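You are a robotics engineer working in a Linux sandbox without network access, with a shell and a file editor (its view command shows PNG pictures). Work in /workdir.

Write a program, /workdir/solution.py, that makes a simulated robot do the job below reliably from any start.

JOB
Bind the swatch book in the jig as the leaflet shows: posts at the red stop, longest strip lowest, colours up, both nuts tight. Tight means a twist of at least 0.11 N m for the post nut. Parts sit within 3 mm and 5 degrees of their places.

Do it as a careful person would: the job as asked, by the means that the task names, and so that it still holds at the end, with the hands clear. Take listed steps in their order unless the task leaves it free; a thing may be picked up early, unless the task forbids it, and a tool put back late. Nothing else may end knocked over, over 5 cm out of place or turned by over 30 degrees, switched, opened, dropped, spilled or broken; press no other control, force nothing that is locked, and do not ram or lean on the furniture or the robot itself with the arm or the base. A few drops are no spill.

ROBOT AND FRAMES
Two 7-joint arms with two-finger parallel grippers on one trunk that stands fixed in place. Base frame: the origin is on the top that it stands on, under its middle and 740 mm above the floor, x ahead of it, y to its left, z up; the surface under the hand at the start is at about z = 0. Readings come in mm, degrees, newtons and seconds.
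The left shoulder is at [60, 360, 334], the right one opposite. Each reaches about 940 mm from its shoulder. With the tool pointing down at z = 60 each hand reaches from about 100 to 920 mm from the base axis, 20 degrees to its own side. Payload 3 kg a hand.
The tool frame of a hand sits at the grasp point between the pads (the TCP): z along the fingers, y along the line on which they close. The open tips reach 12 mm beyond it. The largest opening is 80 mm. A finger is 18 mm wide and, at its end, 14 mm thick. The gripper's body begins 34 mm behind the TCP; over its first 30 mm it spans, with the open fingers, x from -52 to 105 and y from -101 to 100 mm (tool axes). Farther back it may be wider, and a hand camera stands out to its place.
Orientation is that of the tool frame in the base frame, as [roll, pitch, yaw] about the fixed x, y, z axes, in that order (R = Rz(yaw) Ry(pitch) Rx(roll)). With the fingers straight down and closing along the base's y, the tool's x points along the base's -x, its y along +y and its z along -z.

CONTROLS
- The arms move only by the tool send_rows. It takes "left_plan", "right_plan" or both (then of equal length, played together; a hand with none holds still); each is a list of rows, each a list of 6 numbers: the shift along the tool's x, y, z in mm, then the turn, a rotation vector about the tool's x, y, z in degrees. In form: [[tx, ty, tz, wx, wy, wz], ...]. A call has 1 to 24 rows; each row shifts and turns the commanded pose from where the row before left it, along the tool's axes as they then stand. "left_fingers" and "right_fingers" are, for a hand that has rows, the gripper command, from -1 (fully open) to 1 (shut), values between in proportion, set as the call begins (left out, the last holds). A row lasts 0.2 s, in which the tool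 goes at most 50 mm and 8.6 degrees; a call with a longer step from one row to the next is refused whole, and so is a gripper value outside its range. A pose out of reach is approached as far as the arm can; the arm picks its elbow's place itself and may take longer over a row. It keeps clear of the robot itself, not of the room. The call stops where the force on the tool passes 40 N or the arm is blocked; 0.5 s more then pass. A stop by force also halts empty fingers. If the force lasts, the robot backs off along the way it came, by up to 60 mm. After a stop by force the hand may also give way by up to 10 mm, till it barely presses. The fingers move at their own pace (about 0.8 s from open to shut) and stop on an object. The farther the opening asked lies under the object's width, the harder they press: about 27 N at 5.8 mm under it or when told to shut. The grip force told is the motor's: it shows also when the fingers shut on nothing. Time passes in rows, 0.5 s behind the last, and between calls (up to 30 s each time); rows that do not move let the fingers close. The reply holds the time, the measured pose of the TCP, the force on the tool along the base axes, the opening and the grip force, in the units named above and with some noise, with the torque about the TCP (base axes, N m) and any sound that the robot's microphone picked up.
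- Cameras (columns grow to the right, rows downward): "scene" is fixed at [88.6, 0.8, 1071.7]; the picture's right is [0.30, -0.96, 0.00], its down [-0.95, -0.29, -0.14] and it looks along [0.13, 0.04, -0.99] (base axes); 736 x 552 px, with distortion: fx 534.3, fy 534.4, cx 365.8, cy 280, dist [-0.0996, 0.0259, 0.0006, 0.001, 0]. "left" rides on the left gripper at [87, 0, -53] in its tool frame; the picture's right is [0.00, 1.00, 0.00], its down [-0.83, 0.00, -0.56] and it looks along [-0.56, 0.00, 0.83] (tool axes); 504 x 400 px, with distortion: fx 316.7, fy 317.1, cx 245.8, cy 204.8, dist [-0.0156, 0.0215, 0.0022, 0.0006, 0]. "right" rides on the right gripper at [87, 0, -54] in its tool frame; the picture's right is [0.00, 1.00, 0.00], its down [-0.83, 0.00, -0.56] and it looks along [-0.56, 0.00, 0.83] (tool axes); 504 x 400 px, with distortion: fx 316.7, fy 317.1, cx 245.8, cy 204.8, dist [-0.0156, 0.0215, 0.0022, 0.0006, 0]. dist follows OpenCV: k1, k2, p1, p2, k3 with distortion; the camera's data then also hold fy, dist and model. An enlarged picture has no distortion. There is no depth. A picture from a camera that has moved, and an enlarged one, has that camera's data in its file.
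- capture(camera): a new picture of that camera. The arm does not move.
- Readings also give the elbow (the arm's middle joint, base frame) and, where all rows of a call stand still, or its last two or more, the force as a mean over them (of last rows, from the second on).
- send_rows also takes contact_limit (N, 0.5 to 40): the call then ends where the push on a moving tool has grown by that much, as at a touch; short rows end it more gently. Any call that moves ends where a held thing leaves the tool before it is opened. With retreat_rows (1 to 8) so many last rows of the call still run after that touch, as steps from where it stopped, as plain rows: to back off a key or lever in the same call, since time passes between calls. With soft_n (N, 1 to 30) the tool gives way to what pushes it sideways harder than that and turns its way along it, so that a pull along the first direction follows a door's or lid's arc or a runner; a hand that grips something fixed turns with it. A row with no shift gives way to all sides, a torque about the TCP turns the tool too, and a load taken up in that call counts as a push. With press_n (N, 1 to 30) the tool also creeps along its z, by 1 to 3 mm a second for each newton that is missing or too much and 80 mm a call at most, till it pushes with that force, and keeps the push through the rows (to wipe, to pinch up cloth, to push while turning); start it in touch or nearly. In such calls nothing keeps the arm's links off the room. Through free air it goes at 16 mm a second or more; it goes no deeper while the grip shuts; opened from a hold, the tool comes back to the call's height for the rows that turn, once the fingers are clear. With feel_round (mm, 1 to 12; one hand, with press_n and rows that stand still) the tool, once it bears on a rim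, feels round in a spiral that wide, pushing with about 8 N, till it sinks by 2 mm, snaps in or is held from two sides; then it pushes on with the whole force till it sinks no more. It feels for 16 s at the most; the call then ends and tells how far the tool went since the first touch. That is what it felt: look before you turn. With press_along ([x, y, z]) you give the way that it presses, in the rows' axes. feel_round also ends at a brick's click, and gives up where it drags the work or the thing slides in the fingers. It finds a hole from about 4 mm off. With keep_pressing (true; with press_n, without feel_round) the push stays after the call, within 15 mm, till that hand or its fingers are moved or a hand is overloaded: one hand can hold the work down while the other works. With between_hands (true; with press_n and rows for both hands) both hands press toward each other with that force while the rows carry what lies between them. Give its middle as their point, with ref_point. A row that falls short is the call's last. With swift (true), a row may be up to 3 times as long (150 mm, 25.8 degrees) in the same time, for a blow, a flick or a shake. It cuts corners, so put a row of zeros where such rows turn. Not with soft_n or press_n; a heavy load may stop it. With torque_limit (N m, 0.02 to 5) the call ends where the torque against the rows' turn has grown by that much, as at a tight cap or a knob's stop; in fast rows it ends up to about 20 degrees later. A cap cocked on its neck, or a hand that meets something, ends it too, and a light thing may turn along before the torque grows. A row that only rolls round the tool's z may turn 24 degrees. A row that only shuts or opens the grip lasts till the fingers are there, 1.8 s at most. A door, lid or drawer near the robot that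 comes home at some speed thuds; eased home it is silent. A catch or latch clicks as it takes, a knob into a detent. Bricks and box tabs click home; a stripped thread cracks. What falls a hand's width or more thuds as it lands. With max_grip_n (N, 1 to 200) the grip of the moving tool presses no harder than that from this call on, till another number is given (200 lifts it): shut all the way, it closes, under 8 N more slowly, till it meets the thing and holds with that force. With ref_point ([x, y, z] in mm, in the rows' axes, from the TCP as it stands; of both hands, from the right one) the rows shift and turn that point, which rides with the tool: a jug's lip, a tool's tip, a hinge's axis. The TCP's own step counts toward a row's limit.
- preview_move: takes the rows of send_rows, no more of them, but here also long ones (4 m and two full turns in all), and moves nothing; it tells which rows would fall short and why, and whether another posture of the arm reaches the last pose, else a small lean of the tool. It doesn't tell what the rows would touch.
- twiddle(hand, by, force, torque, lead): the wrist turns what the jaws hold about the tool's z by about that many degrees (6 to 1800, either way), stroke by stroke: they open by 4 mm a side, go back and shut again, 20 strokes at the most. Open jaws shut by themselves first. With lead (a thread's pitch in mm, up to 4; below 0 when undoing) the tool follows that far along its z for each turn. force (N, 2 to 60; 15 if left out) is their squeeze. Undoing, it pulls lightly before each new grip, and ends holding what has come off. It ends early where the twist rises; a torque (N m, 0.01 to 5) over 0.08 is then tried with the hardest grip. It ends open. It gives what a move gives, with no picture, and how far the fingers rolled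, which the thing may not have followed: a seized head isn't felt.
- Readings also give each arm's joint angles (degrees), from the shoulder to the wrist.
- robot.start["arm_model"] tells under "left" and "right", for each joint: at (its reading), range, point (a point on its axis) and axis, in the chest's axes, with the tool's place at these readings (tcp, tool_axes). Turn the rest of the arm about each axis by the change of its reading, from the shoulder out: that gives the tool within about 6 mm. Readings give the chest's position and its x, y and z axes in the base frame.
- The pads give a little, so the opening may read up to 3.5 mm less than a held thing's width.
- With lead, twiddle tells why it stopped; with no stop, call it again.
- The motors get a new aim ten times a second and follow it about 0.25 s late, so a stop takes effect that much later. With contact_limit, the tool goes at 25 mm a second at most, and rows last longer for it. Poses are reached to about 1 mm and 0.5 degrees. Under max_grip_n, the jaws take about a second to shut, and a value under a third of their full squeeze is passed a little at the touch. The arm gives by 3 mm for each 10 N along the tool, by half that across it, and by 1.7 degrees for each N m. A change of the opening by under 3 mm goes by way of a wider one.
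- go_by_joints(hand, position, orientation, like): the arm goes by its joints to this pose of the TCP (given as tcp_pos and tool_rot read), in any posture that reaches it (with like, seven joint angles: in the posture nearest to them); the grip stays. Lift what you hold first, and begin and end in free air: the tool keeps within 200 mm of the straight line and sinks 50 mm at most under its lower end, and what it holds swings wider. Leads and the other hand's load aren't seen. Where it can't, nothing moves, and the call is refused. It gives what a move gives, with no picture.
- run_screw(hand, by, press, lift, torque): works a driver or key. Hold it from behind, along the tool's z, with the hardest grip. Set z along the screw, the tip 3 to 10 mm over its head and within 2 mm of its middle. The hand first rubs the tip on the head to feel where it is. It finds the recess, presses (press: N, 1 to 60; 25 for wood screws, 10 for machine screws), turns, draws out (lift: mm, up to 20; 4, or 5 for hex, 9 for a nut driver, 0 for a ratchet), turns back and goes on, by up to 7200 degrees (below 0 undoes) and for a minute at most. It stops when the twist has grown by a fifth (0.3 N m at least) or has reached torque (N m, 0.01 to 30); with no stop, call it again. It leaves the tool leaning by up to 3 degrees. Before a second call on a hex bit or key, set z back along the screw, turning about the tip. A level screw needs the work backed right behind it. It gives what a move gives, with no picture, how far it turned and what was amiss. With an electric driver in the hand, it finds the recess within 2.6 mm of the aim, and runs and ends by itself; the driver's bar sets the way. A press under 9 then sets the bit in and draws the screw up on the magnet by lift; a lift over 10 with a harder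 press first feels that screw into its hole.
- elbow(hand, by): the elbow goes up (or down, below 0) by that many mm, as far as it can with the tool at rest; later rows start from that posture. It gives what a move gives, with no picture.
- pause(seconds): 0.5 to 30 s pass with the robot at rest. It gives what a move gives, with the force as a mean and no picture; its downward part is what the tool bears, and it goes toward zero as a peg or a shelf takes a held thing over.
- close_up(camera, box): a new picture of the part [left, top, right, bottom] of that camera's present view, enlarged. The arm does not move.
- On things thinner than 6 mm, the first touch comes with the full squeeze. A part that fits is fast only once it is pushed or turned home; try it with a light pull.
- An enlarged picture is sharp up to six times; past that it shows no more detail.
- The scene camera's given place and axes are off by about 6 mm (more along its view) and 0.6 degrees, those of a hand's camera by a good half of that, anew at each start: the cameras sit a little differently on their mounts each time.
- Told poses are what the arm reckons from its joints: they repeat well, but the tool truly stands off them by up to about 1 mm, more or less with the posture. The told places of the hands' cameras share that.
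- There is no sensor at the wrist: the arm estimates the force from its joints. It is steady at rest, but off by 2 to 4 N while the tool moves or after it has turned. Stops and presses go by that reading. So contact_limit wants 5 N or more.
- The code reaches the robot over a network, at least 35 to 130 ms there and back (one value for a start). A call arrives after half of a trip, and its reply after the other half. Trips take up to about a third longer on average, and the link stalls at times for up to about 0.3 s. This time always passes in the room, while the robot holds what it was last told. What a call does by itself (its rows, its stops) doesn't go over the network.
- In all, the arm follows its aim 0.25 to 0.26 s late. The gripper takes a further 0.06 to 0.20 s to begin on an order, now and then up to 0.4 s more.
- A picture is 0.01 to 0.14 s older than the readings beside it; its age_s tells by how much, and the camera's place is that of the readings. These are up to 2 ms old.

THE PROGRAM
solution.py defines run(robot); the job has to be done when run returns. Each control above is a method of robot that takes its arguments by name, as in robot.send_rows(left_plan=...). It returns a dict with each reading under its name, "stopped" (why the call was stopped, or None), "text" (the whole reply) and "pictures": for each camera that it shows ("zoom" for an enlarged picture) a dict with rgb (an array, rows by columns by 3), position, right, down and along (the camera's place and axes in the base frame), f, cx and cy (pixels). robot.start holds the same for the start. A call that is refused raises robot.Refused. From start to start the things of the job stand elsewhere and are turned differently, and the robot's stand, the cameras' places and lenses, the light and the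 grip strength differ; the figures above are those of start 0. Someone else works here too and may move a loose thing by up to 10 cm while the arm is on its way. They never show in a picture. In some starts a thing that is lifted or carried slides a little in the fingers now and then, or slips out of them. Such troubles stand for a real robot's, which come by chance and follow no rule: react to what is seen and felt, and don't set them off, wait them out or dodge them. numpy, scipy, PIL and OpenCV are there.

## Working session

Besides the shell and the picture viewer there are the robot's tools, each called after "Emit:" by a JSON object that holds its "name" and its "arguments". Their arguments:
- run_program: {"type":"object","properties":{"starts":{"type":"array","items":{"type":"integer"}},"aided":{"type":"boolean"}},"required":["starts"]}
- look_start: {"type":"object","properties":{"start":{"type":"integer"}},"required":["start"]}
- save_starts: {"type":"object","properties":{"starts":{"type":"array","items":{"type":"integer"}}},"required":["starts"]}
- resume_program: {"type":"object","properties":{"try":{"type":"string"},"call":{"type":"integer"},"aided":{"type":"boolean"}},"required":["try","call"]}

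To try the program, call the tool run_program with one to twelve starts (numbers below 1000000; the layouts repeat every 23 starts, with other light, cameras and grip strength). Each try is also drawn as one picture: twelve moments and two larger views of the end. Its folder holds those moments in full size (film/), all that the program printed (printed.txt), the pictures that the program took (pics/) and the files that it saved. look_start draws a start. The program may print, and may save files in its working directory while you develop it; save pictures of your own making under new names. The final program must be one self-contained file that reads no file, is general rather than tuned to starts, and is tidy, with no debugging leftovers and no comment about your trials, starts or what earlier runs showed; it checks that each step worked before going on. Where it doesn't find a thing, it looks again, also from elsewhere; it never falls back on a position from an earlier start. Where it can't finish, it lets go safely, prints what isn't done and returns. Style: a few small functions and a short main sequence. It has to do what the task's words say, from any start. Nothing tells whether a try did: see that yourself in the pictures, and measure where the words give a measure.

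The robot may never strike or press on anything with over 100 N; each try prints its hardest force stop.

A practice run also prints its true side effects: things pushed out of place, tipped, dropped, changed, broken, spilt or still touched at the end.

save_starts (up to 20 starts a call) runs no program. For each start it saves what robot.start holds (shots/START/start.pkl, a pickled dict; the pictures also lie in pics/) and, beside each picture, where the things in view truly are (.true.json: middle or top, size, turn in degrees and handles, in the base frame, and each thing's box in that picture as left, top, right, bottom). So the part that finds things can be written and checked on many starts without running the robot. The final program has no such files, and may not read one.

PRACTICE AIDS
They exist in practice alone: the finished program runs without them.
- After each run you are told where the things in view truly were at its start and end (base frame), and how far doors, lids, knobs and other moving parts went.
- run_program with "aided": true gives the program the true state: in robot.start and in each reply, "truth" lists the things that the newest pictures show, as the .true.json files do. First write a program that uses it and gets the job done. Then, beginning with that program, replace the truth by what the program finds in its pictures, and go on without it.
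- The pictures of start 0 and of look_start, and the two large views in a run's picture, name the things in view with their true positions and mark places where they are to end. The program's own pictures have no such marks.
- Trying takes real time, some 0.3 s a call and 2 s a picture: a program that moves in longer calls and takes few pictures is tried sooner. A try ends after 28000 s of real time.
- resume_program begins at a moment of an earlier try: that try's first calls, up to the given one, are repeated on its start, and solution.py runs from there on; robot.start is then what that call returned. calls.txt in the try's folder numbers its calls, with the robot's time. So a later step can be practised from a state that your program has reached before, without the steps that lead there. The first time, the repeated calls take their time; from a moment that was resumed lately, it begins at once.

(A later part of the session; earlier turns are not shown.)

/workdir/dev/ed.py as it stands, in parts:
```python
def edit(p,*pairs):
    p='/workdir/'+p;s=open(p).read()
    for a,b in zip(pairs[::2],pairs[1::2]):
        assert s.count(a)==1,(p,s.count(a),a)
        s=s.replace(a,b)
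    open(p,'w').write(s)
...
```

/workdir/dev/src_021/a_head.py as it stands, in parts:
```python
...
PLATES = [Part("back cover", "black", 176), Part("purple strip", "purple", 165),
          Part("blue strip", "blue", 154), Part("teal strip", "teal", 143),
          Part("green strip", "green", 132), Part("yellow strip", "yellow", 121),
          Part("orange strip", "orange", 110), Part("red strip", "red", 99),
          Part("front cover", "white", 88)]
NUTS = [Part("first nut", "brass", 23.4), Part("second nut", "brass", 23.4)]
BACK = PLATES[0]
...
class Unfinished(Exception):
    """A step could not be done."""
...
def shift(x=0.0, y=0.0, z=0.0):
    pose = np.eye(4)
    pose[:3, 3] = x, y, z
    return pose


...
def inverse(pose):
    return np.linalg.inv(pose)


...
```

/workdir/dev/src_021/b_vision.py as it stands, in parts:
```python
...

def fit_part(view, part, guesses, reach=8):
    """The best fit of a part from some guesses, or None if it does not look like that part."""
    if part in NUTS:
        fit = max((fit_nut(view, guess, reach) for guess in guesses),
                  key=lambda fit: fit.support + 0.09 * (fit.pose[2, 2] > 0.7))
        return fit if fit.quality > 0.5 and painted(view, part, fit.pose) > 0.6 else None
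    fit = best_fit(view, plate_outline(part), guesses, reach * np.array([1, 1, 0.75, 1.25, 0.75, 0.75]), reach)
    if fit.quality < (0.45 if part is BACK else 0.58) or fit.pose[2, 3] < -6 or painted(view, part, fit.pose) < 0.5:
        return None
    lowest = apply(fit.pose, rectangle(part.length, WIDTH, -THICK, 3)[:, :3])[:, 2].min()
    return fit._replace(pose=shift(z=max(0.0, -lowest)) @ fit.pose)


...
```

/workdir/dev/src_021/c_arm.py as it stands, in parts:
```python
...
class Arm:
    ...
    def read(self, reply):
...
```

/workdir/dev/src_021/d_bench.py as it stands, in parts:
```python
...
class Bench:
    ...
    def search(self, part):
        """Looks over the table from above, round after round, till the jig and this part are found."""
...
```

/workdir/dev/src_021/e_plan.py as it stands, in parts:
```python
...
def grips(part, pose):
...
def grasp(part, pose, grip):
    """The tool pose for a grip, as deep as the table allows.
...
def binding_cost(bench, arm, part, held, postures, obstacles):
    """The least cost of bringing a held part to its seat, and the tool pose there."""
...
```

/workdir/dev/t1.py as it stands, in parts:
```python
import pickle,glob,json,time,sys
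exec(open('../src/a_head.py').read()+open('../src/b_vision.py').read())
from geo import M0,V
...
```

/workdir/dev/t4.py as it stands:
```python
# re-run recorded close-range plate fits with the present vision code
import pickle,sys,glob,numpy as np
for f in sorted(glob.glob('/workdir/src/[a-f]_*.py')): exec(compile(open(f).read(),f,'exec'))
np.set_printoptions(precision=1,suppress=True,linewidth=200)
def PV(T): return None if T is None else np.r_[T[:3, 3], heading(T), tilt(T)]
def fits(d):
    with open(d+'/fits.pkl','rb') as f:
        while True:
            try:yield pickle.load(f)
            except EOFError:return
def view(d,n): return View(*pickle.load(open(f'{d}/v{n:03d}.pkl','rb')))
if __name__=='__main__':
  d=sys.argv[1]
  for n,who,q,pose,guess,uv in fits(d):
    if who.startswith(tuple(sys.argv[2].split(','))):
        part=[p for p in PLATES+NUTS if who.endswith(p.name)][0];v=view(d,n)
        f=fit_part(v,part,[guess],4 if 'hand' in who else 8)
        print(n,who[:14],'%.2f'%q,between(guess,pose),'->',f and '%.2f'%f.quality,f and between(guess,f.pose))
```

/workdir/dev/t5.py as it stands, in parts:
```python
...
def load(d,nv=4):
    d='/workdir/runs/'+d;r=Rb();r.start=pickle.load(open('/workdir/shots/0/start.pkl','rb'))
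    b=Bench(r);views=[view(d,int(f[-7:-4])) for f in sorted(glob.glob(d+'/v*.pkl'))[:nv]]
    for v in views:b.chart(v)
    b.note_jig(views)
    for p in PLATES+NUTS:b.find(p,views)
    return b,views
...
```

```bash
cd /workdir && cat src/c_arm.py src/d_bench.py
```

```text
# ---------------------------------------------------------------- an arm

class Arm:
    """One arm with its gripper and camera.

    Its posture is 0 with the wrist between base and hand, as usual. Close to its own base the arm
    only reaches with the wrist swung round beyond the hand, one way (1) or the other (-1).
    """

    def __init__(self, robot, side):
        self.robot, self.side, self.sign = robot, side, 1 if side == "left" else -1
        self.model, self.chest = robot.start["arm_model"][side], shift(*robot.start["chest position"])
        self.shoulder = apply(self.chest, self.model["point"][0])
        self.base = shift(*self.shoulder[:2])
        self.rest = self.base @ turn(z=60 * self.sign) @ shift(360, 0, 300) @ DOWN
        self.read(robot.start)
        self.lens = robot.start["pictures"][side]
        camera = shift(*self.lens["position"])
        camera[:3, :3] = Rotation.from_matrix(
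            np.c_[self.lens["right"], self.lens["down"], self.lens["along"]]).as_matrix()
        self.mount, self.balance, self.calibrated = inverse(self.pose) @ camera, np.ones(3), False

    def read(self, reply):
        self.pose = shift(*reply[self.side + "_tcp_pos"])
        self.pose[:3, :3] = Rotation.from_euler("xyz", reply[self.side + "_tool_rot"], degrees=True).as_matrix()
        self.opening = reply[self.side + "_gripper_width"]
        self.loaded = self.opening > 12 and reply[self.side + "_gripper_force"] > 5
        self.joints, self.stopped = np.array(reply[self.side + "_joint angles"]), reply.get("stopped")
        self.posture = int(np.sign(self.joints[4])) if abs(self.joints[4]) > 90 and self.joints[5] < 12 else 0
        return reply

    def calibrate(self, picture):
        """Finds from the open fingers in a picture how the camera sits on its mount."""
        guesses = [shift(*self.mount[:3, :3] @ offset) for offset in grid(range(-6, 7, 3), range(-6, 7, 3), (-4, 0, 4))]
        fit = best_fit(View(picture, self.mount, np.ones(3)), fingers_outline(self.opening), guesses,
                       (4, 4, 4, 0.3, 0.3, 0.3), 2)
        self.balance = white_balance(picture)
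        if fit.quality > 0.7:
            self.mount, self.calibrated = inverse(fit.pose) @ self.mount, True

    def look(self):
        box = [0, 0, *self.lens["rgb"].shape[1::-1]]
        picture = self.robot.close_up(camera=self.side, box=box)["pictures"]["zoom"]
        if not self.calibrated:
            self.calibrate(picture)
        feet = [ARM_FOOT + self.base[:3, 3] * (1, side, 1) for side in (1, -1)]
        return View(picture, self.pose @ self.mount, self.balance, finger_blocks(self.pose, self.opening) + feet)

    def tool_at(self, joints):
        pose = shift(*self.model["tcp"])
        pose[:3, :3] = Rotation.from_matrix(np.transpose(self.model["tool_axes"])).as_matrix()
        for point, axis, angle in list(zip(self.model["point"], self.model["axis"], joints - self.model["at"]))[::-1]:
            pose = shift(*point) @ turn(*np.multiply(axis, angle)) @ inverse(shift(*point)) @ pose
        return self.chest @ pose

    def last_joint(self, tool, posture):
        """How far the last joint is from the middle of its range at a tool pose."""
        x, y, _ = apply(inverse(tool), self.shoulder)
        return wrap(self.sign * np.degrees(np.arctan2(y, x)) + 45 - 115 * posture)

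    def bearing(self, pose):
        return np.angle(complex(*(pose[:2, 3] - self.shoulder[:2])), deg=True)

    def twist(self):
        return wrap(self.last_joint(self.pose, self.posture), self.joints[6] + 45)

    def reaches(self, tool, posture):
        x, y, z = apply(inverse(tool), self.shoulder)
        radius, rise, twist = np.hypot(x, y), z + 207, abs(self.last_joint(tool, posture))
        if np.hypot(*(tool[:2, 3] - self.shoulder[:2] * (1, -1))) < 265:
            return False
        if posture:
            flange = np.linalg.norm((apply(tool, (0, 0, -200)) - self.shoulder)[:2])
            return min(radius, flange) > max(150, tool[2, 3] + 99) and radius < min(385, 290 - 2.7 * rise) and twist < 124
        return 228 < np.hypot(radius - 88, rise) < 708 and twist < 150

    def postures(self, *tools):
        """The postures that reach all of these tool poses, the present one first."""
        return [posture for posture in (self.posture, 0, 1, -1) if all(self.reaches(tool, posture) for tool in tools)]

    def move(self, *poses, pace=40.0, opening=None, **options):
        """Goes straight through the poses at pace mm a row; False if it did not get there."""
        path = [self.pose]
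        for pose in poses:
            start, way = path[-1], between(path[-1], pose)
            count = int(max(np.linalg.norm(way[:3]) / pace, np.linalg.norm(way[3:]) / 8)) + 1
            path += [start @ shift(*step[:3]) @ turn(*step[3:]) for step in np.linspace(way / count, way, count)]
        if opening is not None:
            options[self.side + "_fingers"] = float(1 - opening / 40)
        for first in range(0, len(path) - 1, 24):
            leg = path[first:first + 25]
            options[self.side + "_plan"] = [between(*pair).tolist() for pair in zip(leg, leg[1:])]
            self.read(self.robot.send_rows(**options))
            if self.stopped or not close(self.pose, leg[-1], 5, 4):
                return False
        return True

    def fingers(self, opening):
        self.move(self.pose, opening=opening)

    def ease(self, tool):
        """Comes down on a pose in short steps, each of which takes out what the last one missed."""
        return all(self.move(shift(z=height) @ tool, pace=15) for height in (7, 4, 2, 0))

    def ascent(self, pose):
        """Poses up to the carrying height; close to its base the arm must move outward to get there."""
        spoke = pose[:2, 3] - self.shoulder[:2]
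        radius = np.linalg.norm(spoke)
        return [raised(pose, min(CARRY, radius - 105)), shift(*spoke * max(0, 195 / radius - 1)) @ raised(pose)]

    def over(self, pose):
        return self.ascent(pose)[-1]

    def lift(self, **options):
        self.move(*self.ascent(self.pose), pace=20, **options)

    def route(self, target):
        """Poses up, round the arm's own base and down, turning the way that the last joint allows."""
        up, down = self.ascent(self.pose), self.ascent(target)[::-1]
        ends = [up[-1], down[0]]
        spokes = [complex(*(end[:2, 3] - self.shoulder[:2])) for end in ends]
        twist = self.last_joint(ends[1], self.posture) - self.twist()
        swing = wrap(heading(ends[1]) - heading(ends[0]), self.sign * twist + np.diff(np.angle(spokes, True))[0])
        lean = between(turn(z=swing) @ ends[0], ends[1])[3:]
        poses = up
        for share in np.linspace(0, 1, 2 + int(max(abs(swing) / 25, abs(spokes[1] - spokes[0]) / 78)))[1:-1]:
            pose = turn(z=share * swing) @ ends[0] @ turn(*share * lean)
            pose[:3, 3] = (1 - share) * ends[0][:3, 3] + share * ends[1][:3, 3]
            spoke = pose[:2, 3] - self.shoulder[:2]
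            pose[:2, 3] += spoke * max(0, (260 if self.posture else 330) / np.linalg.norm(spoke) - 1)
            poses.append(pose)
        return poses + down + [target]

    def stance(self, posture, bearing, twist):
        """The joints that hold the hand low beside the base, in the direction of a bearing."""
        joints = np.array([-74, 14, 84, 154, 149, -28, -28] if posture else [0, -9, 0, 165, 0, 24, 0], float)
        joints[::2] *= posture
        return joints + (-self.sign * bearing, 0, 0, 0, 0, 0, twist - 45)

    def swing(self, joints, tool=None):
        """Goes by the joints, in hops so short that a held part barely tips; a given tool pose is kept."""
        hops = 1 + int(abs(joints - self.joints)[:6].max() / (80 if tool is None and not self.loaded else 30))
        for like in np.linspace(self.joints, joints, hops + 1)[1:]:
            pose = self.tool_at(like) if tool is None else tool
            angles = Rotation.from_matrix(pose[:3, :3]).as_euler("xyz", degrees=True)
            try:
                self.read(self.robot.go_by_joints(hand=self.side, position=pose[:3, 3].tolist(),
                                                  orientation=angles.tolist(), like=like.tolist()))
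            except self.robot.Refused:
                continue

    def is_askew(self):
        return abs(self.joints[4]) < 135 and self.joints[3] > 145 if self.posture else abs(self.joints[[2, 4]]).max() > 60

    def straighten(self):
        """Brings an elbow that has wandered sideways back up, with the tool at rest."""
        joints = self.stance(self.posture, self.bearing(self.pose), self.twist())
        joints[:4] = joints[0] + 44 * self.posture, joints[1], 35 * self.posture, self.joints[3]
        self.swing(joints, self.pose)

    def glide(self, target, opening=None):
        """Follows the route to a pose, straightening the arm where it has wandered or falls short."""
        for attempt in range(3):
            if attempt or (self.posture == 0 and self.is_askew()):
                self.lift()
                self.straighten()
            if self.move(*self.route(target), opening=opening):
                return True
            if self.stopped and "blocked" not in self.stopped:
                break
        return False

    def change_posture(self, posture, target):
        """Swings the wrist round, off to one side where there is room for it."""
        bearing = 50 if self.pose[1, 3] + target[1, 3] > 2 * self.shoulder[1] else -50
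        if self.glide(self.tool_at(self.stance(self.posture, bearing, 58 * (posture - self.posture)))):
            if self.posture == 0 and abs(self.joints[2]) > 45:
                self.straighten()
            self.swing(self.stance(posture, bearing, 58 * (self.posture - posture)))
        return self.posture == posture

    def travel(self, target, *onward, opening=None):
        """Goes to a pose over the things on the table, in a posture that also reaches the onward poses."""
        posture = (self.postures(target, *onward) + self.postures(target) + [self.posture])[0]
        while posture != self.posture:
            if not self.change_posture(0 if self.posture else posture, target):
                return False
        arrived = self.glide(target, opening)
        if arrived and self.posture and self.is_askew() and target[2, 3] > 80:
            self.straighten()
        return arrived

    def park(self):
        return close(self.pose, self.rest, 20, 20) or self.travel(self.rest) or self.travel(self.rest)


# ---------------------------------------------------------------- the bench

def surface(part):
    """Points on a part, in its own frame."""
    if part in NUTS:
        return np.vstack([ring(0, z, radius, 12)[:, :3] for radius, z in NUT_PROFILE])
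    face = grid(np.linspace(-0.5, 0.5, 23) * part.length, np.linspace(-0.5, 0.5, 5) * WIDTH)
    return np.r_[face, grid(hole_places(part), [0], (12, 24, POST_HEIGHT))] if part is BACK else face


def fixtures():
    """Points on the jig, the racks and the rest, in the frame of the jig."""
    racks = [x for x in range(-405, 406, 5) if abs(x) > 120]
    return np.vstack([edges[:, :3] for edges, _ in jig_outline(np.zeros(3))] + [
        grid(racks, (-28, -20, 20, 28), [RAIL_HEIGHT]), grid(racks, (-7, 7), [BOARD_HEIGHT]),
        grid((-64, -56, 56, 64), range(-140, -79, 5), [RAIL_HEIGHT]), grid(range(-50, 51, 10), (-120, -100), [BOARD_HEIGHT])])


def gap(points, low, high):
    """How far the nearest point is from a box."""
    return np.maximum(low - points, points - high).max(1).min()


def room(obstacles, tool, opening):
    """How much room the open gripper has at a pose, up to 6 mm; the body's counts a quarter."""
    points = apply(inverse(tool), obstacles)
    points[:, 1] = abs(points[:, 1])
    over_table = apply(tool, grid((-52, 105), (-101, 101), [-34]))[:, 2].min() - 6
    return min(gap(points, (-9, -1, -6), (9, opening / 2 + FINGER_THICK, FINGER_TIP - 2)),
               gap(points, (-11, opening / 2 + 7, -34), (11, opening / 2 + 30, -8)),
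               gap(points, (-52, -1, -200), (110, 101, -34)) / 4 + 1, over_table / 4, 6)


class Bench:
    """The two arms and what they have seen of the table."""

    def __init__(self, robot):
        self.arms = [Arm(robot, "left"), Arm(robot, "right")]
        self.ground = {paint: np.zeros((len(MAP_X), len(MAP_Y)), np.float32) for paint in ("table", "paper")}
        self.loose, self.bound, self.sought = {}, [], []
        self.jig = self.book = self.fixed = None

    def make_way_for(self, arm):
        if not all(other.park() for other in self.arms if other is not arm):
            raise Unfinished("one arm cannot get out of the other's way")

    def chart(self, view):
        for paint, image in self.ground.items():
            np.maximum(image, from_above(view, view.paint(paint), 0), out=image)

    def share_of(self, paint, points):
        return sample(self.ground[paint], (points[:, 1::-1] - (MAP_Y[0], MAP_X[0])) / CELL).mean()

    def leaflets(self):
        """Points on the leaflets, which lean back from where the table behind the jig meets paper."""
        foot = np.roll(self.ground["table"], 2, 0) * np.roll(self.ground["paper"], -2, 0) > 0.3
        foot = cv2.morphologyEx(np.uint8(foot), cv2.MORPH_OPEN, np.ones((1, 7)))
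        foot = cv2.dilate(foot, np.ones((1, 15))) * (MAP_X > self.jig[0, 3] + 170)[:, None]
        feet = [(MAP_X[column.argmax()] + 5, y) for column, y in zip(foot.T[::4], MAP_Y[::4]) if column.any()]
        return np.reshape([(x + 0.58 * z, y, z) for x, y in feet for z in range(0, 160, 12)], (-1, 3))

    def note_jig(self, views):
        fits = [fit for fit in map(find_jig, views) if fit]
        if fits:
            self.jig = level(max(fits, key=lambda fit: fit.quality).pose, 0)
            self.book = self.jig @ shift(z=BED_HEIGHT + THICK)
            columns = [(arm.base, 104) for arm in self.arms] + [(np.eye(4), 50)]
            robot = [apply(base, ring(0, z, radius, 24)[:, :3]) for base, radius in columns for z in range(0, 250, 40)]
            self.fixed = np.vstack([apply(self.jig, fixtures()), self.leaflets(), *robot])

    def note_book(self, view):
        """Measures in a close view where the book is, or where the empty jig will hold it."""
        if self.bound:
            covered = THICK * (min(len(self.bound), len(PLATES)) - 1)
            nuts = len(self.bound) - len(PLATES)
            posts = posts_outline(covered, hole_places(BACK)[slice(None) if nuts < 0 else slice(nuts, nuts + 1)])
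            pose, quality, _ = fit_outline(view, posts, level(self.book, BED_HEIGHT + THICK),
                                           (1.5, 1.5, 0.5, 0.1, 0.1, 0.3), 2.5)
        else:
            pose, quality, _ = fit_outline(view, jig_outline, self.jig, (4, 4, 0.7, 0.1, 0.1, 1), 5)
            pose = pose @ shift(z=BED_HEIGHT + THICK)
        if quality > 0.5:
            self.book = level(pose)

    def obstacles(self, but):
        poses = {**self.loose, **{part: self.seat(part) for part in self.bound}}
        return np.vstack([self.fixed] + [apply(pose, surface(part)) for part, pose in poses.items() if part != but])

    def seat(self, part):
        """Where a part belongs."""
        if part in NUTS:
            return self.book @ shift(hole_places(BACK)[NUTS.index(part)], 0, THICK * (len(PLATES) - 1))
        return self.book @ shift((BACK.length - part.length) / 2, 0, THICK * PLATES.index(part))

    def find(self, part, views, floors=(0,)):
        """Seeks a part all over some views; a nut is not taken for the other nut."""
        taken = [self.loose.get(nut, self.seat(nut)) for nut in NUTS if part in NUTS and nut != part]
        for view in views * (part in NUTS and len(self.bound) >= len(PLATES)):
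            view.hide(apply(self.book, BRASSY_STEPS))
        fits = [fit for view, floor in product(views, floors) for fit in find_part(view, part, floor)
                if (abs(between(self.jig, fit.pose)[:2]) < WORK_AREA).all()
                and not any(view.in_line(fit.pose, pose) for pose in taken)]
        if fits:
            self.loose[part] = max(fits, key=lambda fit: fit.support).pose
        return bool(fits)

    def is_seated(self, part):
        limits = (2.2, 2.2, 2, 2.5, 1, 1.5) if part is BACK else (3, 3, 3, 4, 2, 3) if part in PLATES else (5, 5, 9, 30, 30, 181)
        return (abs(between(self.seat(part), self.loose[part])) < limits).all()

    def sight(self, part, view):
        """Brings the parts in a close view up to date; tells whether this one is there and not yet in its place."""
        self.chart(view)
        for other, pose in list(self.loose.items()):
            in_view = view.shows(view.clear, apply(pose, surface(other))).mean() > 0.6
            fit = fit_part(view, other, lookalikes(other, pose)) if in_view or other == part else None
            if fit:
                self.loose[other] = fit.pose
            elif other == part:
                del self.loose[part]
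        if part not in self.loose:
            self.find(part, [view], FLOORS)
        if part in self.loose and self.is_seated(part):
            self.bound.append(part)
            del self.loose[part]
        return part in self.loose

    def search(self, part):
        """Looks over the table from above, round after round, till the jig and this part are found."""
        first = self.sought.count(part) % len(LOOKOUTS)
        self.sought.append(part)
        for x, z, lean, ys in LOOKOUTS[first:] + LOOKOUTS[:first]:
            views = []
            for y in ys:
                arm = self.arms[y < 100]
                self.make_way_for(arm)
                arm.travel(shift(x, y, z) @ DOWN @ turn(y=lean), opening=80)
                views.append(arm.look())
                self.chart(views[-1])
            if self.jig is None:
                self.note_jig(views)
            if self.jig is not None:
                for missing in PLATES + NUTS:
                    if missing not in self.loose and missing not in self.bound:
                        self.find(missing, views)
                if part in self.loose or self.find(part, views, FLOORS):
                    return
        raise Unfinished("I cannot find " + ("the jig" if self.jig is None else "it"))
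```

```bash
cd /workdir && cat src/e_plan.py
```

```text
# ---------------------------------------------------------------- choosing a grip

# place: distance from a plate's end with the holes; yaw, lean: of the tool against the part;
# depth: how far the finger tips reach below the part's frame; span: what the fingers close on.
Grip = namedtuple("Grip", "place yaw lean depth span cost")


def grips(part, pose):
    if part in NUTS:
        ways = [(180, -20, 0), (180, 0, 12), (0, 0, 35)] if tilt(pose) > 45 else [(yaw, 0, 0) for yaw in range(0, 360, 30)]
        return [Grip(part.length / 2, yaw, lean, -5, part.length, cost) for yaw, lean, cost in ways]
    places = [place for place in part.length / 2 + np.arange(-80, 81, 8) if 20 < place < part.length - 9]
    best = part.length / 3 + 14
    edges = [Grip(place, yaw, lean, depth, WIDTH, abs(place - best) / 10 + abs(lean) / 2 + 4 * (depth < 5) + 15 * (place > 90))
             for place, yaw, lean, depth in product(places, (0, 180), (0, -20, 20), (7, 3))]
    return edges + [Grip(np.mean(HOLES), yaw, 0, -10, 58, -5) for yaw in (90, -90) if part is BACK]


def opening_for(grip):
    return grip.span + (6 if grip.span == WIDTH else 12)


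def finger_tips(opening):
    """Points on the end faces of the fingers."""
    return grid((-7, 0, 7), np.outer((-1, 1), opening / 2 + np.array([0, 6, 12])).ravel(), [FINGER_TIP])


def bite(pose, tool):
    """How far the pads reach below the top of a plate, on the worse side."""
    pads = apply(inverse(pose) @ tool, grid((-7, 7), (-24, 24), [FINGER_TIP]))
    return -pads[:, 2].reshape(2, 2).min(0).max()


def footing(nut):
    """The level frame under the knurl of a nut; if the nut lies on its side, x points to its top."""
    x, y, _ = apply(nut, (0, 0, NUT_KNURL))
    return shift(x, y, apply(nut, (0, 0, NUT_MIDDLE))[2] - NUT_MIDDLE) @ turn(z=heading(nut))


def grasp(part, pose, grip):
    """The tool pose for a grip, as deep as the table allows.

    Where a plate lies rolled with one edge on the table, the fingers stay nearly upright.
    """
    pose = footing(pose) if part in NUTS else pose
    roll = np.degrees(np.arcsin(pose[2, 1]))
    for unroll in (0, np.clip(roll, -3, 3) - roll):
        tool = (pose @ shift(part.length / 2 - grip.place) @ turn(x=unroll) @ turn(z=grip.yaw) @ DOWN
                @ turn(y=grip.lean) @ shift(z=grip.depth + 0.45 * abs(unroll) - FINGER_TIP))
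        tool = shift(z=max(0.0, -0.7 - apply(tool, finger_tips(opening_for(grip)))[:, 2].min())) @ tool
        if grip.span != WIDTH or bite(pose, tool) > 2.5:
            break
    return tool


def placings(part, seat, held):
    """The tool poses that put a held part on a seat."""
    return [seat @ turn(z=yaw) @ inverse(held) for yaw in (range(0, 360, 30) if part in NUTS else [0])]


def placing_cost(arm, obstacles, tool, opening, postures):
    """How awkward it is to let go at a tool pose, coming from one of some postures; inf if it cannot be done."""
    able = arm.postures(tool, arm.over(tool))
    space = room(obstacles, shift(z=8) @ tool, opening) if able else 0
    if space < 0.5:
        return np.inf
    return 3 / space + 3 * (0 not in able) + 6 * set(able).isdisjoint(postures)


def binding_cost(bench, arm, part, held, postures, obstacles):
    """The least cost of bringing a held part to its seat, and the tool pose there."""
    if abs(held[1, 2]) > 0.1 or held[2, 2] > -0.7 or (part in PLATES[1:] and part.length / 2 - inverse(held)[0, 3] > 97):
        return np.inf, None
    opening = part.length + 12 if part in NUTS else WIDTH + 8
    return min(((placing_cost(arm, obstacles, tool, opening, postures), tool)
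                for tool in placings(part, bench.seat(part), held)), key=lambda option: option[0])


def gripping_cost(obstacles, pose, grip, tool):
    """How risky a grip is; BLOCKED or more if the fingers cannot get to it."""
    space = min(room(obstacles, at, opening_for(grip)) for at in (tool, raised(tool)))
    blocked = space < 0.3 or (grip.span == WIDTH and bite(pose, tool) < 1.8)
    return grip.cost + 8 / max(space, 0.3) + BLOCKED * blocked


def effort(arm, tool):
    way = between(arm.pose, tool)
    return np.linalg.norm(way[:3]) / 400 + np.linalg.norm(way[3:]) / 120


def choose(bench, part, pose, failures):
    """The cheapest cost, arm and grip for a part at a pose. From DETOUR on, the part must be set down between."""
    obstacles, options = bench.obstacles(part), [(np.inf, None, None)]
    for grip in grips(part, pose):
        tool = grasp(part, pose, grip)
        cost = gripping_cost(obstacles, pose, grip, tool)
        for arm in bench.arms:
            postures = arm.postures(tool, arm.over(tool))
            if postures:
                onward = binding_cost(bench, arm, part, inverse(tool) @ pose, postures, obstacles)[0]
                tried = sum(9 * (part in PLATES and abs(old.place - grip.place) < 12) + 3 * ((who, old.yaw) == (arm, grip.yaw))
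                            for who, old in failures)
                options.append((cost + min(onward, DETOUR) + tried + effort(arm, tool) + 3 * (0 not in postures), arm, grip))
    return min(options, key=lambda option: option[0])


def bare_spots(bench, part, near):
    """The poses in which a part would lie free on the bare table, the nearest first."""
    obstacles, height = bench.obstacles(part), 0 if part in NUTS else THICK
    spots = [shift(x, y, height) @ turn(z=yaw) for x, y, yaw in grid(range(140, 460, 20), range(-460, 760, 20), range(0, 360, 90))]
    area = grid(np.linspace(-1, 1, 15) * (part.length / 2 + 20), np.linspace(-1, 1, 9) * (32 if part in NUTS else 48))
    for spot in sorted(spots, key=lambda spot: np.linalg.norm(between(spot, near))):
        if (bench.share_of("table", apply(spot, area)) > 0.98
                and gap(apply(inverse(spot), obstacles), area.min(0), area.max(0) + (0, 0, 60)) > 0):
            yield spot


def free_spot(bench, arm, part, held):
    """A place to set a held part down, if possible one from which it can go straight to its seat."""
    obstacles, usable = bench.obstacles(part), []
    for spot in bare_spots(bench, part, arm.pose @ held):
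        if placing_cost(arm, obstacles, spot @ inverse(held), WIDTH + 12, [arm.posture]) < np.inf:
            if choose(bench, part, spot, [])[0] < 25:
                return spot
            usable.append(spot)
    return usable[0] if usable else None


def tipping(bench, arm, nut):
    """A tipped tool pose low over the bare table, with room for the wrist among the things of the job."""
    obstacles = bench.obstacles(nut)
    for spot, aside in product(bare_spots(bench, nut, level(arm.pose)), (0, -40, 40, -80, 80)):
        upright = shift(*spot[:2, 3], 39) @ turn(z=arm.bearing(spot) + aside) @ DOWN
        tool = upright @ turn(y=TIPPING)
        along, across, _ = apply(inverse(bench.jig) @ tool, (0, 0, -270))
        if (abs(along) < 420 and abs(across) < 240 and abs(arm.last_joint(upright, 0)) < 130 and 0 in arm.postures(shift(z=70) @ upright, tool)
                and min(room(obstacles, shift(z=8) @ tool @ shift(z=-back), WIDTH) for back in (0, 90)) > 0):
            return tool
    return None


def top_of(part, pose):
    return footing(pose) @ shift(z=2 * NUT_MIDDLE) if part in NUTS else level(pose)


def pressing(bench, part, step):
    """The cheapest cost, arm and tool pose with which the finger tips press on a part and slide it by a step."""
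    obstacles, options = bench.obstacles(None), []
    for arm, yaw in product(bench.arms, range(0, 360, 15)):
        tool = top_of(part, bench.loose[part]) @ turn(z=yaw) @ DOWN @ shift(z=-FINGER_TIP)
        cost = sum(placing_cost(arm, obstacles, at, PRESS_OPENING, [arm.posture]) for at in (tool, step @ tool))
        options.append((cost + effort(arm, tool) if arm.postures(tool, step @ tool) else np.inf, arm, tool))
    return min(options, key=lambda option: option[0])


def slides_freely(bench, part, step):
    """Whether a part meets nothing as it slides by a step, and stays on the rails if it lies on them."""
    pose, points = top_of(part, bench.loose[part]), bench.obstacles(part)
    if part in PLATES and pose[2, 3] > 8:
        points = points[~np.isin(points[:, 2], (RAIL_HEIGHT, BOARD_HEIGHT))]
        before, after = (abs(between(bench.jig, at)[1]) for at in (pose, step @ pose))
        if after > max(14, before + 2):
            return False
    corner = np.array([part.length / 2, min(part.length, WIDTH) / 2, 50])
    gaps = [gap(apply(inverse(shift(*share * step[:3, 3]) @ pose), points), -corner, corner) for share in np.linspace(0, 1, 6)]
    return min(gaps) >= min(gaps[0] - 0.5, 2)


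def clearing(bench, part):
    """What to slide, this part or a neighbour, and a short step that lets the fingers at this part."""
    near = [other for other, pose in bench.loose.items() if close(pose, bench.loose[part], 130, 181)]
    options = [(BLOCKED, None, None)]
    for distance in (10, 20, 40, 80, 120):
        for other, angle in product(near, np.radians(np.arange(0, 360, 45) + heading(bench.jig))):
            before, step = bench.loose[other], shift(distance * np.cos(angle), distance * np.sin(angle))
            cost = pressing(bench, other, step)[0] if slides_freely(bench, other, step) else np.inf
            if cost < np.inf:
                bench.loose[other] = step @ before
                options.append((cost + distance / 8 + choose(bench, part, bench.loose[part], [])[0], other, step))
                bench.loose[other] = before
        cost, other, step = min(options, key=lambda option: option[0])
        if cost < 40:
            break
    return other, step
```

```bash
cd /workdir && cat src/f_task.py; cat dev/hooks.py; cat dev/mkd.sh dev/mk.sh
```

```text
# ---------------------------------------------------------------- handling parts

def in_hand(arm, part, held, view=None):
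    """The pose of a held part in the tool frame; None if it is gone or no longer sits much as it did."""
    if not arm.loaded:
        return None
    view = view or arm.look()
    guesses = [arm.pose @ turn(y=lean) @ held for lean in ((0, -8, 8) if part in PLATES else [0])]
    fit = fit_part(view, part, guesses, 4) or fit_part(view, part, guesses, 10)
    return inverse(arm.pose) @ fit.pose if fit else None


def pick(bench, arm, part, grip):
    """Grips a part under the hand and lifts it; gives its pose in the tool frame, or None."""
    above = grasp(part, bench.loose[part], grip) @ shift(z=-28)
    if not (arm.move(*arm.ascent(above)[::-1], above, opening=opening_for(grip)) and bench.sight(part, arm.look())):
        return None
    pose = bench.loose[part]
    tool = grasp(part, pose, grip)
    start = tool @ shift(z=-11 if grip.span == WIDTH else -20)
    if not (close(tool @ shift(z=-28), above, 6, 6) and arm.ease(start)):
        return None
    arm.move(tool, pace=2, contact_limit=8)
    if between(arm.pose, tool)[2] < 2.2 or (grip.span == WIDTH and bite(pose, arm.pose) > 1):
        arm.fingers(0)
        if arm.stopped:
            arm.fingers(0)
        if -8 < arm.opening - grip.span < 2:
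            held = inverse(arm.pose) @ pose
            arm.move(shift(z=30) @ arm.pose, pace=10)
            seen = in_hand(arm, part, held)
            return held if seen is None and arm.loaded else seen
        arm.fingers(max(opening_for(grip), arm.opening + 6))
    arm.move(above)
    return None


def hover(bench, arm, part, tool):
    """Brings a hand over a tool pose and looks; tells whether the part is there."""
    bench.make_way_for(arm)
    return arm.travel(arm.over(tool), tool, opening=80) and bench.sight(part, arm.look())


def slide(bench, part, step):
    """Presses the finger tips on a part and slides it along; it lags a little behind them."""
    _, arm, tool = pressing(bench, part, step)
    bench.make_way_for(arm)
    if arm.travel(shift(z=10) @ tool, tool, step @ tool, opening=PRESS_OPENING):
        arm.move(shift(z=-5) @ tool, pace=2, contact_limit=6)
        start, lag = arm.pose, 4 * step[:3, 3] / np.linalg.norm(step[:3, 3])
        arm.move(start, start, start, shift(*lag) @ step @ start, pace=3, press_n=7)
        bench.loose[part] = shift(*(arm.pose - start)[:2, 3] - lag[:2]) @ bench.loose[part]
    arm.lift()


def make_room(bench, part):
    """Has a close look at a part that seems hemmed in and, if it is, slides it or its neighbour aside."""
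    cost, arm, tool = pressing(bench, part, shift())
    if cost == np.inf:
        del bench.loose[part]
    elif hover(bench, arm, part, tool) and choose(bench, part, bench.loose[part], [])[0] >= BLOCKED:
        other, step = clearing(bench, part)
        if other is None:
            raise Unfinished("no grip on it is in reach")
        slide(bench, other, step)


def fetch(bench, part, failures):
    """One try at picking a part up; gives the arm and the part's pose in its tool frame, which is None if it failed."""
    held = None
    for looks in range(4):
        cost, arm, grip = choose(bench, part, bench.loose[part], failures)
        if cost >= BLOCKED:
            make_room(bench, part)
            return None, None
        tool = grasp(part, bench.loose[part], grip)
        if looks and close(arm.pose, arm.over(tool), 40, 35) and arm.reaches(tool, arm.posture):
            held = pick(bench, arm, part, grip)
            break
        if not hover(bench, arm, part, tool):
            break
    if held is None:
        failures.append((arm, grip))
    return arm, held


def resting(part, seat, held):
    """The tool pose that brings a held part as near its seat as the finger tips allow."""
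    tool = seat @ inverse(held)
    tips = apply(inverse(held), grid((-7, 7), (-40, 40), [FINGER_TIP]))[:, 2].min()
    return shift(z=max(0.3, 0.8 - tips - (0 if part in NUTS else THICK))) @ tool


def let_go(arm):
    if arm.loaded:
        arm.fingers(arm.opening + 9)
    arm.lift()


def unload(arm):
    """Lowers whatever the hand still holds till it touches, and lets go of it."""
    if arm.loaded:
        arm.move(shift(z=FINGER_TIP - arm.pose[2, 3]) @ arm.pose, pace=5, contact_limit=8)
        let_go(arm)


def set_down(bench, arm, part, held, origin):
    """Lays a held part on the bare table, or else where it came from."""
    if part in NUTS:
        held, origin = inverse(arm.pose) @ footing(arm.pose @ held), footing(origin)
    for spot in (free_spot(bench, arm, part, held), origin):
        tool = None if spot is None else resting(part, spot, held)
        if tool is not None and arm.loaded and arm.travel(shift(z=8) @ tool, tool):
            arm.move(tool, pace=2, contact_limit=8)
            let_go(arm)
            bench.loose[part] = spot
    unload(arm)


def tip_over(bench, arm, nut):
    """Gives a toppled nut a quarter turn towards its foot and lets it go just above the table."""
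    tool = tipping(bench, arm, nut)
    if tool is None:
        return
    above = shift(z=70) @ tool
    if arm.travel(above @ turn(y=-TIPPING), tool) and arm.move(above, tool, contact_limit=10):
        arm.fingers(WIDTH)
        bench.loose[nut] = level(tool, 0)
    if tilt(arm.pose) > 10:
        arm.move(above, above @ turn(y=-TIPPING))


def look_at_book(bench, arm, part, held, tool):
    """Holds a nut over its post, or a plate beside its seat, and measures it and the book in one picture."""
    middle = apply(inverse(tool) @ bench.book, (np.mean(hole_places(BACK)), 0, 0))
    obstacles = bench.obstacles(part)
    stands = [raised(tool @ shift(middle[0] - ahead, middle[1] + aside), 85)
              for ahead in (35, 10) for aside in (-55, 55) if part in PLATES] + [raised(tool, 85)]
    stand = min(stands, key=lambda stand: (not arm.postures(stand, tool), room(obstacles, stand, WIDTH) < 5))
    if not (arm.travel(stand, tool) or (arm.loaded and arm.travel(arm.over(tool), tool))):
        return None
    view = arm.look()
    held = in_hand(arm, part, held, view)
    if held is not None:
        view.hide(apply(arm.pose @ held, np.r_[surface(part), surface(part) - (0, 0, THICK)]))
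        bench.note_book(view)
    return held


def lay_in_jig(bench, arm, part, held):
    """Lowers the back cover and rubs it round under a light push till it is between the stops."""
    seat = bench.seat(part)
    if not arm.ease(shift(z=5) @ seat @ inverse(held)):
        return False
    arm.move(seat @ inverse(held), pace=2, contact_limit=8)
    corners = [(-2, -2), (-2, 2), (2, 2), (2, -2), (0, 0)]
    arm.move(arm.pose, arm.pose, arm.pose, press_n=6)
    height = arm.pose[2, 3] - (seat @ inverse(held))[2, 3]
    arm.move(*[seat @ shift(x, y, height) @ inverse(held) for x, y in corners], pace=0.85, press_n=6)
    return True


def thread(bench, arm, part, held):
    """Lowers a plate over both posts; tells whether they have come through its holes."""
    seat = bench.seat(part)
    tips = POST_HEIGHT - THICK * (PLATES.index(part) - 1)
    for x, y in AIMS:
        tool = seat @ shift(x, y) @ inverse(held)
        if not arm.ease(shift(z=tips + 2) @ tool):
            return False
        arm.move(shift(z=tips - 6) @ tool, pace=1.5, contact_limit=8)
        held = in_hand(arm, part, held)
        if held is None:
            return False
        holes = apply(inverse(seat) @ arm.pose @ held, grid(hole_places(part), [0]))
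        if holes[:, 2].max() < tips - 3 and abs(holes[:, 1]).max() < 3:
            end = resting(part, seat @ shift(x / 2, y / 2), held)
            if not arm.move(end, pace=4, contact_limit=12):
                arm.move(end, pace=4, contact_limit=8)
            return True
        arm.move(shift(z=8) @ arm.pose)
    return False


def turn_tight(bench, arm, nut):
    """Turns the nut between the fingers till the twist stops them; gives how far that was, or None."""
    rolled, middle = 0, shift(*arm.pose[:2, 3], bench.seat(nut)[2, 3] + NUT_KNURL + 3)
    for _ in range(8):
        reply = arm.read(arm.robot.twiddle(hand=arm.side, by=720, force=15, torque=TWIST, lead=PITCH))
        rolled += reply["fingers rolled"]
        if arm.stopped:
            return rolled if "torque asked" in arm.stopped else None
        if not arm.move(middle @ turn(z=heading(arm.pose)) @ DOWN):
            break
    return None


def screw_on(bench, arm, part, held):
    """Sets a nut on the tip of its post and runs it down; tells whether the tip went in."""
    seat = bench.seat(part)
    tip = POST_HEIGHT - THICK * (len(PLATES) - 1)
    for aside, ahead in AIMS[1:]:
        tool = min(placings(part, seat, held), key=lambda tool: abs(between(arm.pose, tool)[5])) @ shift(ahead, aside)
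        if not arm.ease(shift(z=tip + 2) @ tool):
            return False
        arm.move(shift(z=tip - 5.5) @ tool, pace=0.7, contact_limit=5.5)
        held = in_hand(arm, part, held)
        if held is None:
            return False
        if between(seat, arm.pose @ held)[2] < tip - 2.5:
            turn_tight(bench, arm, part)
            return True
        arm.move(shift(z=8) @ arm.pose)
    return False


def deliver(bench, arm, part, held):
    """Puts a held part in its place or, failing that, on the table, and looks where it has ended up."""
    put = lay_in_jig if part is BACK else screw_on if part in NUTS else thread
    origin = bench.loose.pop(part)
    cost, tool = binding_cost(bench, arm, part, held, [arm.posture], bench.obstacles(part))
    if cost < np.inf:
        seen = look_at_book(bench, arm, part, held, tool)
        if seen is not None and put(bench, arm, part, seen):
            let_go(arm)
    elif held[2, 2] > -0.7:
        tip_over(bench, arm, part)
    if arm.loaded:
        set_down(bench, arm, part, held, origin)
    arm.lift(opening=80)
    bench.loose.setdefault(part, bench.seat(part))
    bench.sight(part, arm.look())


def bind(bench, part):
    """Brings one part to its place in the book, trying again till it is seen there."""
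    failures = []
    for _ in range(16):
        if part not in bench.loose:
            bench.search(part)
        arm, held = fetch(bench, part, failures)
        if held is not None:
            deliver(bench, arm, part, held)
        if part in bench.bound:
            return
    raise Unfinished("I could not bring it to its place")


def try_nut(bench, nut):
    """Takes hold of a nut on its post and tightens it; tells whether it was tight already."""
    obstacles = bench.obstacles(nut)
    options = [(arm, grasp(nut, bench.seat(nut), grip)) for arm in bench.arms for grip in grips(nut, bench.seat(nut))]
    arm, tool = min(options, key=lambda option: effort(*option) + placing_cost(
        option[0], obstacles, option[1], nut.length + 14, [option[0].posture]))
    bench.make_way_for(arm)
    if not (arm.travel(shift(z=30) @ tool, tool, opening=nut.length + 14) and arm.move(tool, pace=4, contact_limit=10)):
        raise Unfinished("I cannot get at the " + nut.name)
    rolled = turn_tight(bench, arm, nut)
    let_go(arm)
    return rolled is not None and rolled < 20


def tighten(bench):
    """Tries both nuts in turn till neither gives any more."""
    if not any(all([try_nut(bench, nut) for nut in NUTS]) for _ in range(4)):
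        raise Unfinished("the nuts do not get tight")


def run(robot):
    bench = Bench(robot)
    try:
        for part in PLATES + NUTS:
            bind(bench, part)
        tighten(bench)
        print("The swatch book is bound.")
    except (Unfinished, robot.Refused) as reason:
        left = [part.name for part in PLATES + NUTS if part not in bench.bound] + ["tightening the nuts"]
        print(f"Stopped at: {left[0]} ({reason}). Not done: {', '.join(left)}.")
    for arm in bench.arms:
        unload(arm)
        arm.park()

# ---- practice-only logging
import pickle as _pk, sys as _sys, time as _time
np.set_printoptions(precision=2, suppress=True, linewidth=220)
_LOG = open('log.txt', 'w'); _N = [0]; _T = [0]
def dbg(*a):
    print(f'[{_N[0]} {_T[0]:.0f}s]', *a, file=_LOG, flush=True)
def PV(T): return None if T is None else np.r_[T[:3, 3], heading(T), np.degrees(np.arccos(np.clip(T[2, 2], -1, 1)))]
class _Spy:
    def __init__(s, r): s._r = r; s.start = r.start; s.Refused = r.Refused
    def __getattr__(s, n):
        def f(**k):
            _N[0] += 1
            fr = _sys._getframe(1); who = []
            while fr and len(who) < 4: who.append(fr.f_code.co_name); fr = fr.f_back
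            try: r = getattr(s._r, n)(**k)
            except s._r.Refused as e:
                dbg('  REFUSED', n, e); raise
            _T[0] = r.get('t', _T[0])
            h = k.get('hand') or ('left' if 'left_plan' in k else 'right')
            if n == 'preview_move': dbg('  preview', h, r['text'][:230])
            elif n in ('close_up', 'capture'):
                s.truth = r.get('truth')
                if s.truth: print(_N[0], [(t['name'][:4] + str(max(t['size'])), t.get('centre'), t.get('yaw'), t.get('tilt')) for t in s.truth if t['name'] in ('back cover', 'front cover', 'colour strip', 'post nut')], file=open('truth.txt', 'a'))
            else:
                extra = [l for l in r['text'].split('\n') if not l.startswith(('t:', 'left_', 'right_', 'chest', 'left joints', 'right joints'))]
                dbg('  ', '<'.join(w for w in who if w not in ('move', '_run', 'run', 'g', '<genexpr>', '<module>')), h[0], r[h + '_tcp_pos'], r[h + '_tool_rot'], 'F', r[h + '_ft_force'], 'w', r[h + '_gripper_width'], 'q', [round(q) for q in r[h + '_joint angles']], {a: b for a, b in k.items() if not a.endswith(('plan', 'fingers')) and a not in ('hand', 'position', 'orientation', 'like')} or '', extra or '', 'STOP' if r.get('stopped') else '')
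            return r
        return f
_vi = View.__init__
def _vinit(self, picture, camera, balance, fingers=()):
    _vi(self, picture, camera, balance, fingers); self.n = _N[0]
    _pk.dump((picture, camera, balance, fingers), open(f'v{_N[0]:03d}.pkl', 'wb'))
View.__init__ = _vinit
_fo = fit_outline; _bf = best_fit; _deep = [0]; _FITS = open('fits.pkl', 'wb')
def _note(view, outline, fit, guess):
    if fit.pose is None: return
    fr = _sys._getframe(2); who = fr.f_code.co_name
    if who == 'fit_nut': return
    if who == 'fit_part':
        who = _CALLER.f_code.co_name + ' ' + fr.f_locals['part'].name
        if who.startswith('find_part') and fit.quality < .55: return
        if who.startswith('sight') and _CALLER.f_locals['part'] != fr.f_locals['part']: return
    dbg('  FIT', who, 'view', view.n, PV(fit.pose), 'q %.2f' % fit.quality, 'moved', between(guess, fit.pose) if guess is not None else '')
    _pk.dump((view.n, who, fit.quality, fit.pose, guess, np.vstack([view.project(apply(fit.pose, e[:, :3])) for e, _ in outline(apply(inverse(fit.pose), view.camera[:3, 3]))])), _FITS); _FITS.flush()
def fit_outline(view, outline, guess, *a):
    fit = _fo(view, outline, guess, *a)
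    if not _deep[0]: _note(view, outline, fit, guess)
    return fit
def best_fit(view, outline, guesses, *a):
    guesses = list(guesses)
    _deep[0] += 1; fit = _bf(view, outline, guesses, *a); _deep[0] -= 1
    _note(view, outline, fit, guesses[0] if guesses else None); return fit
_fp = fit_part
def fit_part(view, part, guesses, *a):
    _fp.__globals__['_CALLER'] = _sys._getframe(1)
    fit = _fp(view, part, guesses, *a)
    if part in NUTS and fit: (lambda: _note(view, nut_outline, fit, guesses[0]))()
    return fit
def _show(x):
    if isinstance(x, np.ndarray): return str(PV(x)) if x.shape == (4, 4) else str(x)
    if isinstance(x, Arm): return x.side + str(x.posture)
    if isinstance(x, Part): return x.name
    if isinstance(x, (float, np.floating)): return '%.1f' % x
    if isinstance(x, tuple): return '(' + ' '.join(map(_show, x)) + ')'
    return '' if isinstance(x, (Bench, View, list)) else str(x)
def _trace(name):
    f = globals()[name]
    def g(*a, **k):
        if _sys._getframe(1).f_code.co_name in ('free_spot', 'clearing'): return f(*a, **k)
        if name == 'bind': dbg('=====', a[1].name)
        r = f(*a, **k); dbg('>>', name, *[_show(x) for x in a if isinstance(x, (Arm, Part))], '->', _show(r)); return r
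    globals()[name] = g
for _n in 'bind choose pick free_spot set_down look_at_book lay_in_jig thread screw_on try_nut turn_tight slide clearing tipping tip_over make_room'.split():
    if _n in globals(): _trace(_n)
_run = run
def run(robot):
    t = _time.process_time()
    try: _run(_Spy(robot))
    finally: dbg('cpu', _time.process_time() - t)
#!/bin/sh
cd /workdir; dev/mk.sh src/[a-f]_*.py dev/hooks.py "$@"; python -m pyflakes solution.py 2>/dev/null | head
#!/bin/sh
cd /workdir; cat "$@" > solution.py; python -c "import ast;ast.parse(open('solution.py').read())"
```

```bash
cd /workdir && cat dev/ed.py && python - <<'E'
exec(open('dev/ed.py').read())
edit('src/f_task.py','rolled < 20','rolled < 45',
 '''    fit = fit_part(view, part, guesses, 4) or fit_part(view, part, guesses, 10)
''','''    fit = fit_part(view, part, guesses, 4) or fit_part(view, part, guesses, 10) or fit_part(view, part, guesses, 4, 0.47)
''',
 '''    failures = []
    for _ in range(16):
        if part not in bench.loose:
            bench.search(part)
''','''    failures = []
    for _ in range(16):
        if part not in bench.loose:
            bench.search(part)
        if not can_seat(bench, part):
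            raise Unfinished("no hand has room over its place")
''')
edit('src/b_vision.py','def fit_part(view, part, guesses, reach=8):','def fit_part(view, part, guesses, reach=8, least=0.58):',
 '(0.45 if part is BACK else 0.58)','(0.45 if part is BACK else least)')
edit('src/c_arm.py','radius - 105)), shift(*spoke * max(0, 195 / radius - 1))','radius - 115)), shift(*spoke * max(0, 205 / radius - 1))')
edit('src/e_plan.py','''def gripping_cost(''','''def can_seat(bench, part):
    """Whether either hand, with any grip, has room to put a part on its seat."""
    seat, obstacles = bench.seat(part), bench.obstacles(part)
    return any(binding_cost(bench, arm, part, inverse(grasp(part, seat, grip)) @ seat, [0], obstacles)[0] < np.inf
               for grip, arm in product(grips(part, seat), bench.arms))


def gripping_cost(''')
E
dev/mkd.sh; cat dev/t5.py; cat dev/sm.py; ls shots | head -30; ls runs | tail -20
```

```text
def edit(p,*pairs):
    p='/workdir/'+p;s=open(p).read()
    for a,b in zip(pairs[::2],pairs[1::2]):
        assert s.count(a)==1,(p,s.count(a),a)
        s=s.replace(a,b)
    open(p,'w').write(s)
def swap(p,name,text,indent=''):
    """replace the def called name by text"""
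    import re
    p='/workdir/'+p;s=open(p).read()
    m=re.search(rf'^{indent}def {name}\(.*?(?=\n\n+{indent}\S|\n\n+\S|\n*\Z)',s,re.S|re.M);assert m,name
    open(p,'w').write(s[:m.start()]+text.strip('\n')+s[m.end():])
# offline survey from a run's recorded views
import sys;sys.path.insert(0,'/workdir/dev')
exec(open('/workdir/dev/t4.py').read().split("if __name__")[0])
import re,os,time
class Rb: pass
def load(d,nv=4):
    d='/workdir/runs/'+d;r=Rb();r.start=pickle.load(open('/workdir/shots/0/start.pkl','rb'))
    b=Bench(r);views=[view(d,int(f[-7:-4])) for f in sorted(glob.glob(d+'/v*.pkl'))[:nv]]
    for v in views:b.chart(v)
    b.note_jig(views)
    for p in PLATES+NUTS:b.find(p,views)
    return b,views
if __name__=='__main__':
  for d in sys.argv[1:]:
    b,views=load(d);lf=b.leaflets();lf=lf[lf[:,2]==0]
    print('==',d,PV(b.jig),'leaf',lf[::8,:2].astype(int).tolist())
    for p in PLATES+NUTS:
        if p not in b.loose:print('  missing',p.name);continue
        t=time.time();c,a,g=choose(b,p,b.loose[p],[])
        tool=grasp(p,b.loose[p],g) if a else None
        print('  ',p.name[:6],PV(b.loose[p]).round().astype(int),round(c,1),a and a.side[0],g and tuple(g[:4]),a and set(a.postures(tool,raised(tool))),a and 'tilt %.0f'%tilt(tool))
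        del b.loose[p];b.bound.append(p)
# one line per run: the calls each part took and what went amiss
import sys,re
for d in sys.argv[1:]:
    out=[];cur=None
    for l in open(f'/workdir/runs/{d}/log.txt'):
        m=re.match(r'\[(\d+) ',l)
        if not m:continue
        n=int(m[1]);ev=None
        if '=====' in l: cur=[l.split('===== ')[1][:3]+'@%d'%n];out.append(cur);continue
        if '>> pick' in l: ev=re.search(r'pick (\w)\D+?(-?\d)',l).expand(r'\1\2')+('!' if 'None' in l else '')
        elif '>> look_at_book' in l and 'None' in l: ev='LOST%d'%n
        elif re.search('>> (thread|screw_on|lay_in_jig|is_seated|try_nut).*False',l): ev=l.split()[3].upper()+str(n)
        elif '>> set_down' in l: ev='setdown%d'%n
        elif '>> turn_tight' in l: ev='T'+l.split('-> ')[1].strip().replace('.0','')
        elif '>> ' in l and l.split()[3] in ('slide','tip_over','make_room'): ev=l.split()[3]+str(n)
        elif 'REFUSED' in l: ev='ref%d'%n
        elif 'out of reach' in l: ev='short%d'%n
        elif 'search' in l and not any(e.startswith('search') for e in cur[-1:]) and n>20: ev='search%d'%n
        elif 'STOP' in l and 'as much as was asked' not in l and 'torque asked' not in l: ev='STOP%d'%n
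        elif 'sound' in l or 'heard' in l: ev='snd%d'%n
        if ev and cur is not None: cur.append(ev)
    print(d,'|',' '.join(c[0]+':'+','.join(c[1:14])+('..' if len(c)>14 else '') for c in out),'| end',n,l.split()[-1][:5])
0
1
10
11
2
3
4
5
6
7
8
9
017_start7
018_start2
018_start3
018_start4
018_start6
018_start7
018_start8
019_start8
020_start1
020_start10
020_start11
020_start3
020_start5
020_start8
021_start11
021_start2
021_start23
021_start29
021_start4
021_start7
```

```bash
cd /workdir && cat > dev/t13.py <<'E'
import sys
src=open('/workdir/dev/t5.py').read().split("if __name__=='__main__':\n  for d")[0]
exec(src)
for d in sys.argv[1:]:
    b,views=load(d);out=[]
    for p in PLATES+NUTS:
        t=time.time();out.append((can_seat(b,p),round(time.time()-t,2)));b.loose.pop(p,None);b.bound.append(p)
    print(d,out)
E
python dev/t13.py 021_start11 021_start2 021_start4 021_start7 020_start3 020_start8 020_start10; df -h /workdir | tail -1
```

```text
021_start11 [(True, 0.0), (True, 0.0), (True, 0.02), (True, 0.02), (True, 0.0), (True, 0.02), (True, 0.02), (True, 0.01), (True, 0.0), (True, 0.01), (True, 0.01)]
021_start2 [(True, 0.0), (True, 0.0), (True, 0.02), (True, 0.02), (True, 0.0), (True, 0.02), (True, 0.02), (True, 0.0), (True, 0.0), (True, 0.01), (True, 0.01)]
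021_start4 [(True, 0.0), (True, 0.0), (True, 0.02), (True, 0.02), (True, 0.0), (True, 0.02), (True, 0.02), (True, 0.0), (True, 0.0), (True, 0.01), (True, 0.01)]
021_start7 [(True, 0.0), (True, 0.0), (True, 0.02), (True, 0.02), (True, 0.0), (True, 0.02), (True, 0.02), (True, 0.0), (True, 0.0), (True, 0.01), (True, 0.01)]
020_start3 [(True, 0.0), (True, 0.0), (True, 0.02), (True, 0.02), (True, 0.0), (True, 0.02), (True, 0.02), (True, 0.0), (True, 0.0), (True, 0.01), (True, 0.01)]
020_start8 [(True, 0.0), (True, 0.0), (True, 0.02), (True, 0.02), (True, 0.0), (True, 0.01), (True, 0.02), (True, 0.0), (True, 0.0), (True, 0.01), (True, 0.01)]
020_start10 [(True, 0.0), (True, 0.0), (True, 0.03), (True, 0.03), (True, 0.0), (True, 0.02), (True, 0.02), (True, 0.0), (True, 0.0), (True, 0.01), (True, 0.01)]
/dev/vda        252G  3.7G   78G   5% /
```

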